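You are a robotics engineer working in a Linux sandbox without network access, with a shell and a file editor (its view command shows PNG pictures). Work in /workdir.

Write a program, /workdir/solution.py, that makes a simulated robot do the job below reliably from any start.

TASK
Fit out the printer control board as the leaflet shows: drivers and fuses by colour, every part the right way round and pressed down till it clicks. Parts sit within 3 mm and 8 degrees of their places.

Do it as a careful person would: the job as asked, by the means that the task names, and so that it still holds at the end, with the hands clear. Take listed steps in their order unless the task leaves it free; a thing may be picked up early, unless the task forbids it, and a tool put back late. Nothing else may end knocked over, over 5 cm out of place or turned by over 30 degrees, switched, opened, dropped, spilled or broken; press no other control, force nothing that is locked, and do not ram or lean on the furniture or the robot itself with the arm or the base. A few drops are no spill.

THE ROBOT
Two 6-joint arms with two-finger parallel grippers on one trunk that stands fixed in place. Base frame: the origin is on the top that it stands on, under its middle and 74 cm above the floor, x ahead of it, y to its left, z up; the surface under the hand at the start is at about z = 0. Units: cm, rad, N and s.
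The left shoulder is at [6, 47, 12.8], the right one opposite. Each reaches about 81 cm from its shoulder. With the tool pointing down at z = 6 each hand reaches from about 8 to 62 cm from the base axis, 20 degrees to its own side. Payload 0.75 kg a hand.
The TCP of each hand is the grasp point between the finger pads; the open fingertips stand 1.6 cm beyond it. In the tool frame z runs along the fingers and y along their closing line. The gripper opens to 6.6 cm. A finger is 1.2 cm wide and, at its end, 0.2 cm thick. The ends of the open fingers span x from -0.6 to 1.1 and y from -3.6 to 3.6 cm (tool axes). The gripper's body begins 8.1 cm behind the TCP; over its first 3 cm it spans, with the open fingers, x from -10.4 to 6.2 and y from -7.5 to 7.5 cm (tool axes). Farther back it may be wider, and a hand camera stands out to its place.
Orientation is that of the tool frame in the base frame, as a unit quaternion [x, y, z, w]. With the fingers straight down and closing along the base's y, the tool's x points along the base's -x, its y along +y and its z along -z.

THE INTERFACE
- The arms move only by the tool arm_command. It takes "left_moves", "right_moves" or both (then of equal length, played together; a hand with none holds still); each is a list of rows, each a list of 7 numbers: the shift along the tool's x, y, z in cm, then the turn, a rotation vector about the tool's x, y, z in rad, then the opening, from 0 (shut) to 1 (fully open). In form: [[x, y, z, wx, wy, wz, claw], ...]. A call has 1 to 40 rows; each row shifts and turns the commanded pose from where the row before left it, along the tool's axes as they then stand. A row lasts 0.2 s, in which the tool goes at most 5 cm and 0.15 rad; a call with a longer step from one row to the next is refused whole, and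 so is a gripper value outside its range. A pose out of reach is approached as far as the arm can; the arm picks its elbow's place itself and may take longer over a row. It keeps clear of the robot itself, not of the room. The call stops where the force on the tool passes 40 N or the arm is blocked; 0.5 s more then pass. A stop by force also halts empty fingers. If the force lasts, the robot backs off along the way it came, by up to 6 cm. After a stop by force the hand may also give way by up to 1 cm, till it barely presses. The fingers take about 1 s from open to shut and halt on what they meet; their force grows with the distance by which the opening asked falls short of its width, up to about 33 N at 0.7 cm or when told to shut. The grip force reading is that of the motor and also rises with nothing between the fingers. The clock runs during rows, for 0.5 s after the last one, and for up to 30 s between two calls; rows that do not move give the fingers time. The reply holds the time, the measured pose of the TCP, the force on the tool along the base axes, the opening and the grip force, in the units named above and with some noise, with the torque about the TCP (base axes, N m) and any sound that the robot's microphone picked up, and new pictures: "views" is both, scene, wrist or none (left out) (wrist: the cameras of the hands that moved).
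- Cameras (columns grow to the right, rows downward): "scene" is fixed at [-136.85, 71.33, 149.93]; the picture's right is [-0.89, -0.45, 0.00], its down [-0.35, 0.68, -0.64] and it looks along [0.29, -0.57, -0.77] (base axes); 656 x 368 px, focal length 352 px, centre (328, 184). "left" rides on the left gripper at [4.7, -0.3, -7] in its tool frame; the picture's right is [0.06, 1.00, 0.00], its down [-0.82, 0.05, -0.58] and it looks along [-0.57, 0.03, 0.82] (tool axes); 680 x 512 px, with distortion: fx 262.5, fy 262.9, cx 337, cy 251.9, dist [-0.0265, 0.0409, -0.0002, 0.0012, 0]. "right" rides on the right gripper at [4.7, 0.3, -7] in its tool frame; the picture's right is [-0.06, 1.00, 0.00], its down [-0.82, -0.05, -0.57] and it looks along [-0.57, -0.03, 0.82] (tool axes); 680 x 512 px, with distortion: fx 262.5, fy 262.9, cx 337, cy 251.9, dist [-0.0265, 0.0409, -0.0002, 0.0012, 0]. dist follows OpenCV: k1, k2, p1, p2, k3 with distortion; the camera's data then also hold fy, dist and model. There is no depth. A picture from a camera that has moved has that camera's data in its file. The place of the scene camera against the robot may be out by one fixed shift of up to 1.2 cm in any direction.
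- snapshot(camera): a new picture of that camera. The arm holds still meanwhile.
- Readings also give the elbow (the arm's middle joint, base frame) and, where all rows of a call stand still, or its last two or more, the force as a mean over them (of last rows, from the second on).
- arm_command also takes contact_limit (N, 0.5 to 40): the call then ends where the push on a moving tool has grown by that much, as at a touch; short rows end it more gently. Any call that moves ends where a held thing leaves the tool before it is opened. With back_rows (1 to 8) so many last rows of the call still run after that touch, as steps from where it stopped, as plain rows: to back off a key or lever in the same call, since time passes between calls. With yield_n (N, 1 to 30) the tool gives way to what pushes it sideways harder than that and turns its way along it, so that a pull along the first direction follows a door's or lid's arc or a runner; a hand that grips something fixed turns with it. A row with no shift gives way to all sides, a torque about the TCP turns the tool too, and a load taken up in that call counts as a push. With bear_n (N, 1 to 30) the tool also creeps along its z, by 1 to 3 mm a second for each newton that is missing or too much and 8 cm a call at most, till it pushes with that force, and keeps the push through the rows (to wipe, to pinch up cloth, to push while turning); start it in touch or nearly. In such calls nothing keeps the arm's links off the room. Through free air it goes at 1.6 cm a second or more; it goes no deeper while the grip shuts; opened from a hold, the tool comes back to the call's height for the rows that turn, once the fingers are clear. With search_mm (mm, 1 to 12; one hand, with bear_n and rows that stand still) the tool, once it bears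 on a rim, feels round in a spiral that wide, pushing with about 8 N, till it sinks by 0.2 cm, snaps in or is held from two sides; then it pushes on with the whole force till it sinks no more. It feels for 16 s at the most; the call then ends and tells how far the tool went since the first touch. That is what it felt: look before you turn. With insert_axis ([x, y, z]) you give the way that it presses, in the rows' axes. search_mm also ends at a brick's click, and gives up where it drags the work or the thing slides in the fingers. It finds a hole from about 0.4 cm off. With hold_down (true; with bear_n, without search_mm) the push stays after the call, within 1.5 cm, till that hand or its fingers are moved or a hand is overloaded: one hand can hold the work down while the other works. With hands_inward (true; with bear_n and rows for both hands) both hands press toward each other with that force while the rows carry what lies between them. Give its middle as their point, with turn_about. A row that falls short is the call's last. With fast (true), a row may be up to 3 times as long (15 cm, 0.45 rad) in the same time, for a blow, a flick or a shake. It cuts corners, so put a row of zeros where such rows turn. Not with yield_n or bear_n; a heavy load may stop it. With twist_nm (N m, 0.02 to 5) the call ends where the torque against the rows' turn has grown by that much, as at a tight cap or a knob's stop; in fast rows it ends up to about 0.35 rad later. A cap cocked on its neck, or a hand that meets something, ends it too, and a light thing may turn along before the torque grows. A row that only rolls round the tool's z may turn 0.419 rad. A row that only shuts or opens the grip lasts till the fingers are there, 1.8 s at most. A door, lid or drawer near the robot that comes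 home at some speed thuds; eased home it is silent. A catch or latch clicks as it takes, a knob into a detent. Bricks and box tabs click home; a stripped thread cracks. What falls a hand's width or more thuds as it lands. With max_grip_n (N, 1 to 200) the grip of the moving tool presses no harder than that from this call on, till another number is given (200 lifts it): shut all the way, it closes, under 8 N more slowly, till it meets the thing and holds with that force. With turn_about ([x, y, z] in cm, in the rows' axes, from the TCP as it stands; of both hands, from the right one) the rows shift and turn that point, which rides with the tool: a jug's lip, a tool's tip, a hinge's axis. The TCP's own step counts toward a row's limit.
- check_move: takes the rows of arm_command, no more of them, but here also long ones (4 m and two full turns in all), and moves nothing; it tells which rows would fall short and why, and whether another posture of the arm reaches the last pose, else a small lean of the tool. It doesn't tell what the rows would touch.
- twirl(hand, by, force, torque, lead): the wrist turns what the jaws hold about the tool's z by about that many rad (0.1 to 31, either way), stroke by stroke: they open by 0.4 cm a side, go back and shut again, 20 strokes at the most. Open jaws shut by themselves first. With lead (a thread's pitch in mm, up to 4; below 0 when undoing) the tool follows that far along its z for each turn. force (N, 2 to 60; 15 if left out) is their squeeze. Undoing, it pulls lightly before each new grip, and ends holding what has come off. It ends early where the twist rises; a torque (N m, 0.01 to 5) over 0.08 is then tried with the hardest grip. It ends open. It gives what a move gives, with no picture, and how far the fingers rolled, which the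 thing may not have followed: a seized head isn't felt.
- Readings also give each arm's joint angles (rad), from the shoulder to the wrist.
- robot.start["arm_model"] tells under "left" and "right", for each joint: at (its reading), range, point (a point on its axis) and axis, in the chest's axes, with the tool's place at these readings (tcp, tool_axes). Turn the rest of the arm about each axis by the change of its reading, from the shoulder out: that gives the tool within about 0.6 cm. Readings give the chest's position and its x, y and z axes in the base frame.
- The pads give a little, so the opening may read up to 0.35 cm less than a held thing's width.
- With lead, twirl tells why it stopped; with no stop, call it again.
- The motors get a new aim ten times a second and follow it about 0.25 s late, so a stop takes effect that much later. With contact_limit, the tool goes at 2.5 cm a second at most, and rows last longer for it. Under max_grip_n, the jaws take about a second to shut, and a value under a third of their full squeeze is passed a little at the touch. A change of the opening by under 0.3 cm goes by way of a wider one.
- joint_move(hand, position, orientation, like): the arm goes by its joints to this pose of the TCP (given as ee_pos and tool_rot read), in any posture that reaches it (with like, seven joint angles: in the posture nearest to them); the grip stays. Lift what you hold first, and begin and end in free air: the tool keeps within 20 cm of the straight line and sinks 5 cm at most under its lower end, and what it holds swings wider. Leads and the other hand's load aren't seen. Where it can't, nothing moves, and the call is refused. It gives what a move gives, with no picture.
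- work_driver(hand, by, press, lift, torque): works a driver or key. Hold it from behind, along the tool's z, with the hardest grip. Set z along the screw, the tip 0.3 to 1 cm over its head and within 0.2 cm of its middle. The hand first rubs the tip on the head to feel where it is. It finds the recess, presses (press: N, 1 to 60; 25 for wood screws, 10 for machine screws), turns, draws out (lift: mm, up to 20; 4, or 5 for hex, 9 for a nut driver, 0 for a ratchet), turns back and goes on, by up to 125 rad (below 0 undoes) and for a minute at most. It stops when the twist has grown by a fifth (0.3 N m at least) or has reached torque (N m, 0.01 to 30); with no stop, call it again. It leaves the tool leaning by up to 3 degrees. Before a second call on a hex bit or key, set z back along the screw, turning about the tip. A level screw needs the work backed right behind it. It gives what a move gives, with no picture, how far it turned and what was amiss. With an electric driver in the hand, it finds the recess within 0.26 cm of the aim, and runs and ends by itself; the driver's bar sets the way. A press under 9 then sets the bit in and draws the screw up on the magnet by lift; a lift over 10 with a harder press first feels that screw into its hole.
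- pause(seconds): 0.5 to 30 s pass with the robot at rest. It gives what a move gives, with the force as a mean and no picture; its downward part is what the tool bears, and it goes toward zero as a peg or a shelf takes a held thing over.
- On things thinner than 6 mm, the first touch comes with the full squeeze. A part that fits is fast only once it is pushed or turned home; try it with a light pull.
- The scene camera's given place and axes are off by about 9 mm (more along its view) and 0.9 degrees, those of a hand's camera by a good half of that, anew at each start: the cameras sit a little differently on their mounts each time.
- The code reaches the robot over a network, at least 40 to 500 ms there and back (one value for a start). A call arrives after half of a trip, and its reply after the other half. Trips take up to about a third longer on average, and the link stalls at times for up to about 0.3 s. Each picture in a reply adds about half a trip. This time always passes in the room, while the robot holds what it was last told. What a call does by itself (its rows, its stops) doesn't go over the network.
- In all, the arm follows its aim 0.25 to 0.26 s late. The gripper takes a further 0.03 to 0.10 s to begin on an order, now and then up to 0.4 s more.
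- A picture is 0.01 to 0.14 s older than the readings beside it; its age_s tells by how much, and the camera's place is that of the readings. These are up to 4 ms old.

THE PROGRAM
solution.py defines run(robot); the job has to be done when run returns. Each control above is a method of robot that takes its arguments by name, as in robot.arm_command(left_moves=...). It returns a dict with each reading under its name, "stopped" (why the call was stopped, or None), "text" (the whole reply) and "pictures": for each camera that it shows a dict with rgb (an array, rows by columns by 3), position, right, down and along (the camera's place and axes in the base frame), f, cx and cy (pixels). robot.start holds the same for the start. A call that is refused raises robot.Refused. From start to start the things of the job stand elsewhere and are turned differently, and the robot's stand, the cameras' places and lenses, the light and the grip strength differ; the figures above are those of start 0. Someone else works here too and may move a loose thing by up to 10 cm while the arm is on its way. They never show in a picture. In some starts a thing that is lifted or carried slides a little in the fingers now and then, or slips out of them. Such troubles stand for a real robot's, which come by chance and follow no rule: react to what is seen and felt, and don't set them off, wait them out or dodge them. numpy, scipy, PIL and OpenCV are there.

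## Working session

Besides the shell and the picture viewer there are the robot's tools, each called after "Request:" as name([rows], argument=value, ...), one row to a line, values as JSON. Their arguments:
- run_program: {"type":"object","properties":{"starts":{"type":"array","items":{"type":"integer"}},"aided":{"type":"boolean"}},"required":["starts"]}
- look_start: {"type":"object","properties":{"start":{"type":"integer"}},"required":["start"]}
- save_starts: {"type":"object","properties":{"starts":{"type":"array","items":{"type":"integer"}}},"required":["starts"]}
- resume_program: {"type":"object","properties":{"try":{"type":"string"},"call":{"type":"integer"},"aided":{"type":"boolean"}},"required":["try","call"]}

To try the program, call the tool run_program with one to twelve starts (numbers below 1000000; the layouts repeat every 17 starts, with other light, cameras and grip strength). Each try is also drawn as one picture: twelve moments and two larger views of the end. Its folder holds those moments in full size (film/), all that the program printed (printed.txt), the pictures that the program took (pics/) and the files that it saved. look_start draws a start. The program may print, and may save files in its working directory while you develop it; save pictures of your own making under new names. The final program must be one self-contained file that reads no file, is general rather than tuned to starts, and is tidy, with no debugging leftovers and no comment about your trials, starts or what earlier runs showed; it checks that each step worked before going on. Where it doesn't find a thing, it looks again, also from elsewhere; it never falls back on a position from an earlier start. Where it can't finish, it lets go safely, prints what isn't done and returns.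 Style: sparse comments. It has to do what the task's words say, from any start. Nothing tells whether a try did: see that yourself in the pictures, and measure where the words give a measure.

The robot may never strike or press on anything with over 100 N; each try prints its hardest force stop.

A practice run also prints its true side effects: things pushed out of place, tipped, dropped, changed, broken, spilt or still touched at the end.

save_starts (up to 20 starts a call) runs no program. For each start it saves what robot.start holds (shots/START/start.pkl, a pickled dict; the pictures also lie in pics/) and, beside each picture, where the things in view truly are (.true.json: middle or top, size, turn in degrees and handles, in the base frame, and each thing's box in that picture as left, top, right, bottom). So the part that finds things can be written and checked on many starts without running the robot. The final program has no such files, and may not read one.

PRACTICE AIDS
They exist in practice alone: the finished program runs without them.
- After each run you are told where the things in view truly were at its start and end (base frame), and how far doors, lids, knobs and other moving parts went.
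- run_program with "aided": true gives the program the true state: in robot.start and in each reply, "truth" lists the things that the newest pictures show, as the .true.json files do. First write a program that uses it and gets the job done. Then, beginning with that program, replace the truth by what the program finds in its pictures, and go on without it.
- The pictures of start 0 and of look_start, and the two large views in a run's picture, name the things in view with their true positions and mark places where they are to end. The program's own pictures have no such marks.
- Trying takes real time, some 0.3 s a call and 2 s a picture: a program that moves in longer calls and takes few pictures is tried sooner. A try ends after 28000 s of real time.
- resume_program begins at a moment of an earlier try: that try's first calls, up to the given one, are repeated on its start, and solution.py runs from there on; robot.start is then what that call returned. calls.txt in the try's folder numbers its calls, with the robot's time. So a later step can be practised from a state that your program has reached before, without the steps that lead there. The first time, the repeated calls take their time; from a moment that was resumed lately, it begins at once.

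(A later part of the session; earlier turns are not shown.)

```bash
cd /workdir; wc -l src/*; cat src/j_job.py
```

```text
   179 src/a_geom.py
   164 src/b_models.py
   207 src/c_fit.py
   288 src/d_arm.py
    91 src/e_board.py
    83 src/f_space.py
   289 src/g_scene.py
   204 src/h_plan.py
   297 src/i_bench.py
   458 src/j_job.py
  2260 total
from i_bench import *

# ---------------------------------------------------------------- the job

# How far beside its seat a part is offered, try after try, along the camera's view.
OFFERS = (0, 0, 0, 0.2, -0.2)
ROLL = np.eye(6)[5]
TWIST = np.outer((0, 1, -1, 1, -1, 0), ROLL)


class Fitter(Bench):
    def come_down(self, arm, hand, opening=None, views="wrist"):
        """Brings a hand to a pose, the last of the way straight from above."""
        above = arm.reach(raised(hand, 1), -0.02)
        self.go(arm, above, opening)
        arm.jump(above)
        if stopped := arm.follow(arm.line(hand, stride=0.5), views=views):
            raise Trouble(stopped)

    def rise(self, arm, height, views="none"):
        if stopped := arm.follow(arm.line(raised(arm.hand(), height), stride=1), views=views):
            raise Trouble(stopped)

    def let_go(self, part, opening):
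        """Opens the fingers; after a click the hand bears down a little meanwhile, so that it pulls on no latch."""
        arm = self.working
        if part.held is not None and arm.width > part.grip - 0.15:
            part.pose = arm.hand() @ part.held
        part.held, arm.load = None, np.zeros((0, 3))
        if not part.base:
            arm.push(arm.joints, arm.hand()[:3, 3], -2 * Z)
        arm.send([], opening)

    def check_hold(self, part, stopped=None):
        part.pose = self.working.hand() @ part.held
        if stopped or abs(self.working.width - part.grip) > min(0.25, 0.6 * part.grip):
            raise Trouble(stopped or "it slipped out")

    def take_hold(self, part, plan):
        if plan.cost == np.inf:
            raise Trouble("no grasp")
        arm = plan.arm
        self.come_down(arm, raised(part.pose @ plan.grasp, 2), max(plan.wide, 2.8))
        view = arm.view()
        found = self.track(part, view, part.middle, np.eye(3), (0.15, 0.15, 0.04), (0.005, 0.005, 0.03))
        report("pre", part, found, [view], boxes=self.boxes(part))  # DEV
        if found.fit + found.agreement > 0.5 and norm(found.middle - part.middle) < 0.6:
            part.pose = found.pose
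        elif part.trouble != "it has moved":
            raise Trouble("it has moved")
        part.failed.append(plan.grasp)
        if plan.wide < 2.5:
            arm.send([], plan.wide)
        miss = arm.settle(part.pose @ plan.grasp, 0.04 + 0.11 * (plan.wide - plan.width))
        if miss > 0.45:
            raise Trouble("the fingers met something")
        arm.relax(0)
        report("grip", part, miss=miss, width=arm.width - plan.width, off=gap(arm.hand(), part.pose @ plan.grasp)[:3] * 10)  # DEV
        ideal, width, widest = inv(plan.grasp), arm.width + 0.09, abs(plan.grasp[:3, 1]) @ part.kind.shape.size
        deep, meant = (-carry(T, part.kind.shape.vertices)[:, 2].min() for T in (inv(arm.hand()) @ part.pose, ideal))
        if max(plan.width - width, width - widest) > min(0.16, 0.4 * plan.width) or deep < 0.55 * meant:
            arm.relax(min(arm.width + 0.6, OPEN))
            raise Trouble("the grip was wrong")
        part.held = nudge(ideal, gap(inv(arm.hand()) @ part.pose, ideal) * (1, 0, 1, 0, 1, 0))
        part.grip, arm.load = arm.width, carry(part.held, part.kind.shape.corners)

    def look_at_held(self, part, view):
        """Corrects how a part sits in the fingers."""
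        self.check_hold(part)
        hand = view.arm.hand()
        found = self.track(part, view, hand[:3, 3], hand[:3, :3], (0.06, 0.03, 0.04), 0.003)
        report("held", part, found, [view], boxes=self.boxes(part))  # DEV
        part.pose, part.held = found.pose, inv(hand) @ found.pose

    def pick(self, part, plan):
        self.take_hold(part, plan)
        self.rise(plan.arm, 2.5, "wrist")
        self.look_at_held(part, plan.arm.view())

    def put_down(self, part, goal, opening):
        arm = self.working
        self.come_down(arm, raised(goal, 0.5) @ inv(part.held), views="none")
        self.check_hold(part)
        arm.follow(arm.line(raised(goal, -2 * GRAZE) @ inv(part.held), stride=0.3))
        self.let_go(part, opening)
        self.rise(arm, 3)
        part.failed.clear()

    def press(self, arm, point, way):
        """Presses down, harder and harder, till something is heard or stays stuck well short of the end of its way."""
        start = arm.hand()
        for force in (11, 17, 23, 29):
            before = arm.hand()[2, 3]
            joints = arm.reach(raised(start, before - start[2, 3]), -1)
            stopped = arm.push(joints, point, -force * Z, np.outer((6, -6, 0), SHAKE) * (not arm.clicked))
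            *aside, sunk = (start - arm.hand())[:3, 3]
            say("press", force, sunk * 10, np.array(aside) * 10, arm.force, arm.clicked, quiet=True)  # DEV
            blocked = force > 20 and way - sunk > 0.4 and before - arm.hand()[2, 3] < 0.06
            if stopped or arm.sound or blocked or norm(aside) > 0.35 or sunk > way + 0.4:
                break

    def insert(self, part, plan):
        arm, depth = plan.arm, part.kind.depth
        seat, goal = inv(self.board.pose) @ plan.goal, plan.goal

        def miss(height):
            return gap(frame(aside + height * Z) @ goal, arm.hand() @ part.held)[[0, 1, 2, 5]]

        def lower(height, shakes):
            self.check_hold(part, arm.guide(part.pose[:3, 3], np.minimum(miss(height), (1, 1, 0, 1)), shakes))
            return norm(miss(0)[:2]), -miss(0)[2]

        for _ in range(3):
            self.come_down(arm, raised(goal, depth + 0.9) @ inv(part.held))
            view, arm.sound = arm.view(), None
            self.look_at_held(part, view)
            goal = self.board_in(view) @ seat
            aside = OFFERS[part.offers % len(OFFERS)] * np.cross(arm.hand()[:3, 1], Z)
            part.offers += 1
            report("hover", part, goal=goal, board=gap(goal, plan.goal)[:3] * 10)  # DEV
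            for clearance in (0.65, 0.4, 0.25, 0.25):
                beside, above = lower(depth + clearance, (16, -13, 10, -7, 4, 0))
                report("poise", part, miss=miss(depth) * (10, 10, 10, 57))  # DEV
                if above < depth + (0.35 if beside < 0.06 else 0):
                    break
            if beside < 0.25 and not arm.sound:
                beside, above = lower(0.2 if part.base else depth - 0.7, (-5, 5, -5, 5, -5, 4, 0))
            report("down", part, miss=miss(0) * (10, 10, 10, 57))  # DEV
            if part.base:
                # A heat sink that latches while it is held levers its driver loose, so it is only laid on.
                if arm.sound or beside < 0.16 and above < 0.47:
                    return
            elif arm.clicked or not arm.sound and beside < 0.3 and above < depth - 0.08:
                self.press(arm, goal[:3, 3], above)
                report("pressed", part, miss=miss(0) * (10, 10, 10, 57), click=arm.clicked)  # DEV
                if arm.clicked or not arm.sound and norm(miss(0)[:3]) < 0.25:
                    return
                if not arm.sound:
                    self.rise(arm, depth + 1)
                    break
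            self.rise(arm, depth + 1)
        raise Trouble("it did not go in")

    def press_home(self, part):
        """Presses on a part that stands in its seat with the shut fingers, best of the hand that saw it there."""
        def effort(option):
            arm, hand = option
            return strain(arm, hand) + 0.5 * norm(gap(hand, arm.hand())[3:]) + (arm is not self.working)

        top, space, part.pressed = part.pose @ frame(part.kind.shape.hi[2] * Z), self.space(part), True
        hands = [top @ frame(R=facing(yaw * DEG, lean * DEG)) for yaw in range(0, 360, 45) for lean in (0, -15, 15)]
        options = [(arm, hand) for hand in hands if space.room(hand, hand_balls(0)) > 0.1 for arm in self.arms]
        if not options:
            raise Trouble("no room to press")
        arm, hand = min(options, key=effort)
        self.come_down(arm, raised(hand, 0.6), 0, "none")
        arm.sound = None
        for height in (0.3, -0.15):
            arm.guide(hand[:3, 3], gap(raised(hand, height), arm.hand())[[0, 1, 2, 5]], (-8, 6, -4, 0))
        # A heat sink that is struck home jars its driver loose, so the push on it grows slowly.
        for _ in range(9 if part.base else 0):
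            miss = gap(hand, arm.hand())[:3]
            if not arm.sound and norm(miss) < 0.45:
                arm.guide(hand[:3, 3], (*miss[:2] / 2, -0.2, 0), (-4, 3, -2, 0))
                say("ramp", -gap(hand, arm.hand())[:3] * 10, arm.force, quiet=True)  # DEV
        if not arm.sound and not part.base:
            self.press(arm, hand[:3, 3], 0.3)
        report("home", part, click=arm.clicked, off=gap(arm.hand(), hand)[:3] * 10)  # DEV
        self.draw_back(part)

    def stuck(self, part):
        foot = carry(inv(self.board.pose) @ part.pose, part.kind.shape.vertices[part.kind.shape.vertices[:, 2] < 0.01])
        return part.pose[2, 2] > 0.95 and foot[:, 2].max() < PCB - 0.35 and over_pcb(foot).any()

    def slide_off(self, part):
        """Works a part whose legs are caught under the PCB to its edge, and puts it on the table."""
        board, kind = self.board.pose, part.kind
        top = kind.shape.hi[2] * Z
        part.pose = frame(carry(part.pose, top) - top, rot(heading(part.pose) * Z))
        fittings = Space([(inv(board) @ T, lo, hi, colour) for T, lo, hi, colour in self.boxes(part, PLATE, *CHIPS)[1:]
                          if norm(carry(T, np.add(lo, hi) / 2) - part.middle) < 14])
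        plan = plan_slide(self.arms, kind, part.pose, board, self.space(part), fittings, part.failed)
        if plan.cost < np.inf: report("slide", part, plan=plan, steps=len(plan.way))  # DEV
        self.take_hold(part, plan)
        arm, force, passed = plan.arm, 5, 0
        way = [frame(arm.hand()[:3, 3] - plan.way[0][:3, 3]) @ hand for hand in plan.way]
        way += [frame((way[-1] - way[max(len(way) - 5, 0)])[:3, 3] * k / 3) @ way[-1] for k in range(1, 8)]
        for _ in range(90):
            hand = arm.hand()
            passed += np.argmin([norm(gap(each, hand) * (1, 1, 0, 0, 0, 0.5)) for each in way[passed:]])
            self.check_hold(part)
            if passed >= len(plan.way) or not over_pcb(carry(inv(board) @ part.pose, kind.shape.vertices)).any():
                break
            ahead = (way[passed + 4] - hand)[:3, 3] * (1, 1, 0)
            pull = min(force, 25) * ahead / max(norm(ahead), 0.3)
            stopped = arm.push(arm.reach(way[passed + 1], -1), hand[:3, 3], pull, 0.14 * TWIST)
            moved = norm(gap(arm.hand(), hand) * (1, 1, 0, 0, 0, 1))
            say("drag", passed, force, moved, gap(arm.hand(), way[passed])[[0, 1, 2, 5]], arm.width, quiet=True)  # DEV
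            force = max(force + 2 * int(moved < 0.15) - 2 * int(moved > 0.4), 3)
            if stopped or force > 35:
                raise Trouble("it is stuck")
        arm.relax()
        low = arm.hand()[2, 3]
        self.rise(arm, 1)
        if arm.hand()[2, 3] < low + 0.5:
            raise Trouble("it is stuck")
        self.rise(arm, 2)
        self.set_aside(part)

    def wedged_in(self, part):
        """The holders whose slots' walls an upright part touches without standing in one."""
        if part.pose[2, 2] < 0.95 or any(norm(gap(part.pose, slot)) < 0.7 for slot in self.slots(part.kind, part.middle)):
            return []
        walls = {number: Space([(T, lo - Z, hi, colour) for T, lo, hi, colour in HOLDERS[number].placed(pose)[1:]])
                 for number, pose in self.holders.items()}
        points = carry(part.pose, part.kind.shape.vertices)
        return [number for number in walls if walls[number].distances(points).min() < (0.4 if part.failed else 0.1)]

    def pull_free(self, part, plan):
        """Pulls a part up while the other hand holds its holder down, and puts it on the table."""
        self.take_hold(part, plan)
        arm, helper, start, near = plan.arm, plan.helper, plan.arm.hand(), raised(plan.holding, 1.2)
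        space = Space(self.boxes() + hand_boxes(start, arm.width))
        say("helper", (near[:3, 3] - part.middle), near[:3, 2], start[:3, 2])  # DEV
        helper.send([], 0)
        self.travel(helper, helper.reach(near @ BACK, -1), space, 0)
        try:
            helper.jump(helper.joints)
            if helper.settle(near, 0.2) > 0.6:
                raise Trouble("the fingers met something")
            for force in (8, 25):
                self.check_hold(part, helper.push(helper.reach(raised(plan.holding, 0.2), -1), near[:3, 3], -force * Z))
            for force in (6, 12, 18, 22, 25, 27, 29, 31, 33, 33):
                joints = arm.reach(raised(start, arm.hand()[2, 3] - start[2, 3]), -1)
                self.check_hold(part, arm.push(joints, start[:3, 3], force * Z, 0.07 * TWIST))
                say("pull", force, gap(arm.hand(), start) * (10, 10, 10, 57, 57, 57), arm.width, arm.force, arm.reply[helper.side + "_ee_pos"], arm.reply[helper.side + "_force"], quiet=True)  # DEV
                if arm.hand()[2, 3] > start[2, 3] + 1:
                    break
            else:
                raise Trouble("it is stuck")
        finally:
            arm.relax()
            helper.relax()
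            helper.follow(helper.line(near) + helper.line(near @ BACK, near))
            self.travel(helper, self.parked(helper), space, 0)
        self.rise(arm, 2)
        self.set_aside(part)

    def set_aside(self, part):
        """Puts a held part on the table, tilted as it is."""
        arm, space, options = self.working, Space(self.boxes(part)[1:]), []
        self.check_hold(part)
        for spot, yaw in itertools.product(self.free_spots(part), np.arange(-180, 180, 30) * DEG):
            R = rot(yaw * Z) @ part.pose[:3, :3]
            goal = frame(spot + (GRAZE - (part.kind.shape.vertices @ R[2]).min()) * Z, R)
            hand = goal @ inv(part.held)
            options.append((strain(arm, hand) + 0.1 * abs(yaw) - 3 * space.room(hand, hand_balls(arm.width + 1.2), 1), goal))
        self.put_down(part, min(options, key=lambda option: option[0])[1], arm.width + 1.2)

    def twist_off(self, part, opening):
        """Turns a held heat sink off its driver, which would else come up with it."""
        arm, joints, start = self.working, self.working.joints, self.working.hand()
        for angle in (0.6, -0.6, 0.6, -0.6, 0):
            arm.push(joints, start[:3, 3], -6 * Z, np.outer((angle / 2, angle), ROLL))
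            say("lever", angle, gap(arm.hand(), start) * (10, 10, 10, 57, 57, 57), arm.force, arm.width, part.grip)  # DEV
            if abs(arm.joints - joints)[5] > 0.5 and abs(arm.width - part.grip) < 0.07:
                return arm.relax()
        self.let_go(part, opening)
        raise Trouble("it is stuck")

    def move_aside(self, part):
        self.find(part)
        start = self.standing(part)
        plan = plan_moves(self.arms, part.kind, start, [raised(start, 1)], self.space(part), part.failed)[0]
        self.take_hold(part, plan)
        if part.base and self.off_seat(part, self.board.pose)[0] < 0.5:
            self.twist_off(part, plan.wide)
        self.rise(plan.arm, 2.5)
        self.set_aside(part)
        part.cleared = True

    def off_seat(self, part, board):
        """How far a part is from its seat: sideways, upward, and turned."""
        seat = board @ part.seat
        shift = part.middle - carry(seat, part.kind.shape.middle)
        return np.array([norm(shift[:2]), abs(shift[2]), part.kind.turn_between(part.pose, seat)])

    def shows_in_seat(self, part, view, proud):
        """Whether a picture shows a part in its seat, or so much above it."""
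        board = raised(self.board_in(view), proud)
        part.pose = board @ part.seat
        found = self.track(part, view, part.pose[:3, 3], np.eye(3), (0.08, 0.08, 0.05), 0.04)
        report("check", part, found, [view], boxes=self.boxes(part), seat=board @ part.seat)  # DEV
        part.pose = found.pose
        return found.agreement > 0.6 and (self.off_seat(part, board) < (0.25, 0.2, 5 * DEG)).all()

    def draw_back(self, part):
        """Lifts the hand from a part that it has put in, and counts that as fitted if it clicked and looks so."""
        arm = self.working
        self.rise(arm, 2.5, "wrist")
        part.clicked, part.pose = arm.clicked or bool(part.base and arm.sound), self.board.pose @ part.seat
        part.pressed |= bool(arm.sound)
        if part.clicked and self.shows_in_seat(part, arm.view(), 0):
            self.accept(part)
        elif part.base and not part.pressed and self.shows_in_seat(part, arm.view(), 0.13):
            self.press_home(part)

    def accept(self, part):
        part.fitted, part.pose = True, self.board.pose @ part.seat
        self.board.features.pop(part.base or SOCKETS[part.name], None)
        if not part.base:
            self.board.features[part] = part.kind.shape.moved(part.seat)
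        report("done", part)  # DEV

    def unlatched(self):
        """How many more parts count as fitted than latches were heard to shut and not to open."""
        return sum(part.fitted for part in self.parts) - sum(arm.latches for arm in self.arms)

    def refit(self, lowest):
        """Takes a part out and puts it in again; a driver does not latch under its heat sink."""
        sink = next((part for part in self.parts if part.base is lowest and part.fitted), None)
        if sink:
            sink.loosen()
            self.persist(sink, self.move_aside, lambda: sink.cleared)
            if not sink.cleared:
                return
        lowest.loosen()
        lowest.clicked = self.unlatched() < 0
        self.board.features.pop(lowest, None)
        for part in filter(None, (lowest, sink)):
            self.fit(part)

    def mend_latches(self, latest):
        """Refits the parts near which a latch was heard to open, till as many have shut again."""
        def distance(part):
            rooms = [Space([part.box()]).room(hand, hand_balls(width), 50) for arm in self.arms for hand, width in arm.pops]
            return min(rooms, default=0) + 2 * (part is latest and not part.base)

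        near = sorted((part for part in self.parts if part.fitted), key=distance)
        for lowest in list(dict.fromkeys(part.base or part for part in near))[:3]:
            if self.unlatched() > 0:
                say("AGAIN", lowest.name)  # DEV
                self.refit(lowest)
        if self.unlatched() > 0:
            print(f"A latch near the {near[0].name} was heard to open and not to shut again.")
        self.working.latches += self.unlatched()
        for arm in self.arms:
            arm.pops.clear()

    @staticmethod
    def standing(part):
        lowest = carry(part.pose, part.kind.shape.vertices)[:, 2].min()
        return raised(part.pose, (GRAZE - lowest) * (lowest < 0.15))

    def make_way(self, part):
        """Moves the loose parts that lie close to one."""
        middle = part.middle
        for other in self.parts:
            if other is not part and not other.fitted and other.pose is not None and norm(other.middle - middle) < 3.5:
                other.cleared = False
                self.persist(other, self.move_aside, lambda: other.cleared)

    def advance(self, part):
        """Does the next thing that brings a part nearer to being fitted."""
        self.find(part)
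        off = self.off_seat(part, self.board.pose)
        if part.clicked and (off < (0.6, 0.35, 10 * DEG)).all():
            return self.accept(part)
        if not part.pressed and (off < (0.4, 0.6 * part.kind.depth + 0.1, 12 * DEG)).all():
            return self.press_home(part)
        part.clicked = False
        if self.stuck(part):
            return self.slide_off(part)
        for number in self.wedged_in(part):
            plan = plan_pull(self.arms, part.kind, part.pose, HOLDERS[number], self.holders[number], self.boxes(part), part.failed)
            if plan.cost < np.inf:
                return self.pull_free(part, plan)
        seats, space = [self.board.pose @ part.seat @ turn for turn in part.kind.turns], self.space(part)
        start = self.standing(part)
        plan = min(plan_moves(self.arms, part.kind, start, seats, space, part.failed), key=COST)
        if plan.cost > 9:
            first, onward = plan_stopover(self.arms, part.kind, start, seats, space, self.free_spots(part), part.failed)
            if first.cost < np.inf and (plan.cost == np.inf or max(first.cost, onward) < plan.cost - 1):
                report("stage", part, plan=first, onward=onward)  # DEV
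                self.pick(part, first)
                return self.put_down(part, first.goal, first.loose)
        if plan.cost == np.inf:
            self.make_way(part)
        else: report("plan", part, plan=plan)  # DEV
        self.pick(part, plan)
        self.insert(part, plan)
        self.let_go(part, plan.loose)
        part.pressed = False
        self.draw_back(part)

    def recover(self, part):
        """Gets the hand empty and clear after a step has failed."""
        arm = self.working
        with contextlib.suppress(Trouble):
            if part.held is not None:
                self.check_hold(part)
                if not self.stuck(part) and not self.wedged_in(part):
                    self.set_aside(part)
        if part.held is not None:
            part.pose = arm.hand() @ part.held
            self.let_go(part, min(part.grip + 0.6, OPEN))
            part.pose = raised(part.pose, min(2 - part.middle[2], 0))
        with contextlib.suppress(Trouble):
            self.rise(arm, 2.5)

    def persist(self, part, step, done):
        for _ in range(14):
            try:
                if done() or part.searches > 3:
                    return
                if give_up(part): return  # DEV
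                step(part)
            except Trouble as trouble:
                say("TROUBLE", part.name, str(trouble)[:60])  # DEV
                part.trouble = str(trouble)
                self.recover(part)

    def fit(self, part):
        if not part.base or part.base.fitted:
            self.persist(part, self.advance, lambda: part.fitted)

    def clear_away(self, part):
        self.find(part)
        if self.stuck(part):
            self.slide_off(part)
        else:
            part.cleared = True

    def work(self):
        self.take_stock(self.get_bearings())
        report("stock", self.parts)  # DEV
        for part in self.parts:
            self.persist(part, self.clear_away, lambda: part.cleared or part.pose is not None and (
                abs(carry(inv(self.board.pose), part.middle)[:2]) > (11.5, 7.7)).any())
        for part in 2 * self.parts:
            if not wanted(part): continue  # DEV
            part.searches = 0
            self.fit(part)
            self.mend_latches(part)
            extra(self, part)  # DEV


def run(robot):
    fitter = Fitter(robot)
    try:
        fitter.work()
        fitter.go(fitter.working, fitter.parked(fitter.working), OPEN)
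    except Trouble as trouble:
        print("Stopped:", trouble)
    for part in fitter.parts:
        if not part.fitted:
            if part.trouble == "not reached": continue  # DEV
            print(f"Not fitted: the {part.name} ({part.trouble})")
```

```bash
cd /workdir; grep -n "FAINT\|RIBS" -r src; cat tmp/x5.py; cat dev/rep.py; cat dev/hooks.py; cat dev/build.py
```

```text
src/g_scene.py:101:        faint = np.exp(-((match.paints[:, None] - match.paints) ** 2).sum(2) / FAINT) - np.eye(len(colours))
src/g_scene.py:102:        score -= RIBS * (cover @ faint * cover).sum()
def tr(tag,sink,arm):
    e=LOG[-1]; T=e.get('truth') or []
    d=[t for t in T if kind_of(t['name']) is sink.base.kind]; s=[]
    if d:
        d=d[0]; k=min([t for t in T if 'sink' in t['name']],key=lambda t:norm(np.subtract(t['centre'],d['centre'])),default=d)
        s=[np.array(d['centre']),d['tilt'],np.array(k['centre']),k['tilt']]
    say(tag,e.get('heard') or '',*s,'hand',(arm.hand()[:3,3]-sink.base.pose[:3,3])*10,'F',arm.force,'w',arm.width)
def astride(F,sink,first=True):
    driver=sink.base; top=driver.pose@frame(driver.kind.shape.hi[2]*Z); arm=F.working
    hand=min([top@frame(R=facing(yaw)) for yaw in(0,np.pi)],key=lambda h:strain(arm,h))
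    if first: F.come_down(arm,raised(hand,2.2),2.5,'none')
    arm.settle(raised(hand,0.5),0.09); tr('around',sink,arm)
    arm.relax(1.55); tr('near',sink,arm)
    arm.sound=None
    arm.guide(hand[:3,3],gap(raised(hand,-0.1),arm.hand())[[0,1,2,5]],(-8,6,-4,0)); tr('guide',sink,arm)
    if not arm.sound: F.press(arm,hand[:3,3],0.3); tr('pressed',sink,arm)
    ok=arm.clicked
    arm.relax(2.5); tr('open',sink,arm)
    return ok,hand
def loosen(F,sink,hand,h):
    arm=F.working
    arm.settle(raised(hand,0.3),0.09); arm.relax(0); tr('grip',sink,arm); start=arm.hand()
    for force in(6,12,18,24):
        arm.push(arm.reach(start,-1),start[:3,3],force*Z); tr('pull%d'%force,sink,arm)
        if arm.hand()[2,3]>start[2,3]+h: break
    arm.push(arm.reach(start,-1),start[:3,3],-3*Z); tr('back',sink,arm)
    arm.relax(2.5); tr('open',sink,arm)
def job(robot):
    F,part=restore(robot); arm=F.working
    for k,sink in enumerate([F.parts[6],F.parts[5]]):
        ok,hand=astride(F,sink)
        for _ in range(2-k):
            loosen(F,sink,hand,0.2); astride(F,sink,False)
        F.rise(arm,3)
    print([(i,e['heard']) for i,e in enumerate(LOG) if e.get('heard')])
run=recorded(job)
cv2.setNumThreads(1)
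np.set_printoptions(precision=1, suppress=True, linewidth=200)
NAMES={'motor driver':'driver','wide terminal plug':'wide plug','narrow terminal plug':'narrow plug','radio module':'radio','memory stick':'stick','memory card':'card'}
def kind_of(name):
    for a,b in NAMES.items(): name=name.replace(a,b)
    return KINDS.get(name)
OUT=open('out.txt','w')
def fmt(x): return '%.2f'%x if isinstance(x,(float,np.floating)) else '['+' '.join('%.1f'%v for v in x)+']' if isinstance(x,np.ndarray) and x.ndim==1 else str(x)
def say(*a,quiet=False):
    s='%d '%(len(LOG)-1)+' '.join(map(fmt,a)); print(s,file=OUT,flush=True)
    if not quiet: print(s)
def true_of(kind,p):
    for e in LOG[::-1][:12]:
        if e.get('truth'):
            return min([t for t in e['truth'] if kind_of(t['name']) is kind],key=lambda t:norm(t['centre']-p),default=None)
def report(tag,part,found=None,views=(),**k):
    if tag=='stock':
        return say('stock',*['%s %s;'%(p.kind.name,None if p.pose is None else fmt(p.middle)) for p in part],quiet=True)
    s=[]; plan=k.pop('plan',None)
    if plan: s+=[plan.arm.side,plan.cost,'tip',plan.grasp[:3,3]*10,'dir',plan.grasp[:3,2],'w',plan.width,plan.wide]; k['grasp']=plan.grasp
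    if found:
        t=true_of(part.kind,found.middle); s+=['fit',found.fit,'a',found.agreement,'d',(found.middle-part.middle)*10,'%.0f'%(part.kind.turn_between(found.pose,part.pose)/DEG)]
        if hasattr(found,'lead'): s+=['lead',found.lead,'B',found.belief,'at',found.middle,'t%.0f'%(np.arccos(found.pose[2,2].clip(-1,1))/DEG)]
        if t: s+=['err',(found.middle-t['centre'])*10,'T%d'%t['tilt'],'y%.0f'%((heading(found.pose)/DEG-t['yaw']+180)%360-180)]
    note(tag,name=part.name,kind=part.kind.name,pose=part.pose,held=part.held,found=found and found.pose,fit=found and found.fit,views=[v.index for v in views],**k)
    say(tag,part.name.replace('heat sink of the','sink'),*s,*[x for a,b in k.items() if a not in('boxes','hints','point','goal','seat','grasp') for x in(a,b)],quiet=True)
def wanted(part): return not WANT or any(w in part.name for w in WANT)
WANT=[]
TRIES={}
def give_up(part):
    TRIES[part]=TRIES.get(part,0)+1
    return TRIES[part]>8 or part.searches>2
run=recorded(run)
def extra(F,part): pass
import pickle, time, traceback
np.set_printoptions(precision=2, suppress=True, linewidth=200)
LOG = []
T0, LIMIT = time.time(), 3300


def note(tag, **data):
    LOG[-1].setdefault("notes", []).append((tag, data))
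    return len(LOG) - 1


def pack(reply):
    e = dict(reply)
    e["pictures"] = {k: dict(v, rgb=cv2.imencode('.jpg', np.asarray(v['rgb'])[..., ::-1], [1, 95, cv2.IMWRITE_JPEG_SAMPLING_FACTOR, cv2.IMWRITE_JPEG_SAMPLING_FACTOR_444])[1]) for k, v in reply.get("pictures", {}).items()}
    return e


class Recorder:
    def __init__(self, robot):
        self.robot, self.start, self.Refused = robot, robot.start, robot.Refused
        LOG.append(dict(pack(robot.start), call="start", args={}))

    def __getattr__(self, name):
        def call(**args):
            t = time.time()
            if t - T0 > LIMIT: raise TimeoutError("watchdog")
            reply = getattr(self.robot, name)(**args)
            LOG.append(dict(pack(reply), call=name, args=args, real=time.time() - t))
            return reply
        return call


def recorded(job):
    def run(robot):
        t, c = time.time(), time.process_time()
        try:
            job(Recorder(robot))
        except Exception:
            print(traceback.format_exc()[-900:])
        finally:
            pickle.dump(LOG, open("log.pkl", "wb"))
            print("calls", len(LOG), "pics", sum(len(e["pictures"]) for e in LOG), "real %.0f cpu %.0f" % (time.time() - t, time.process_time() - c))
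    return run
import sys,glob,re
mods=sorted(glob.glob('/workdir/src/[a-z]_*.py'))
names=[m.split('/')[-1][:-3] for m in mods]
out=[]
for f in mods+sys.argv[1:]:
    s=open(f).read()
    s=re.sub(r'^from (%s|hooks) import \*\n+'%'|'.join(names),'',s,flags=re.M)
    if len(sys.argv)==1: s=re.sub(r'^.*# DEV\n','',s,flags=re.M)
    out.append(s.rstrip('\n'))
open('/workdir/solution.py','w').write('\n\n\n'.join(out)+'\n')
compile(open('/workdir/solution.py').read(),'s','exec')
```

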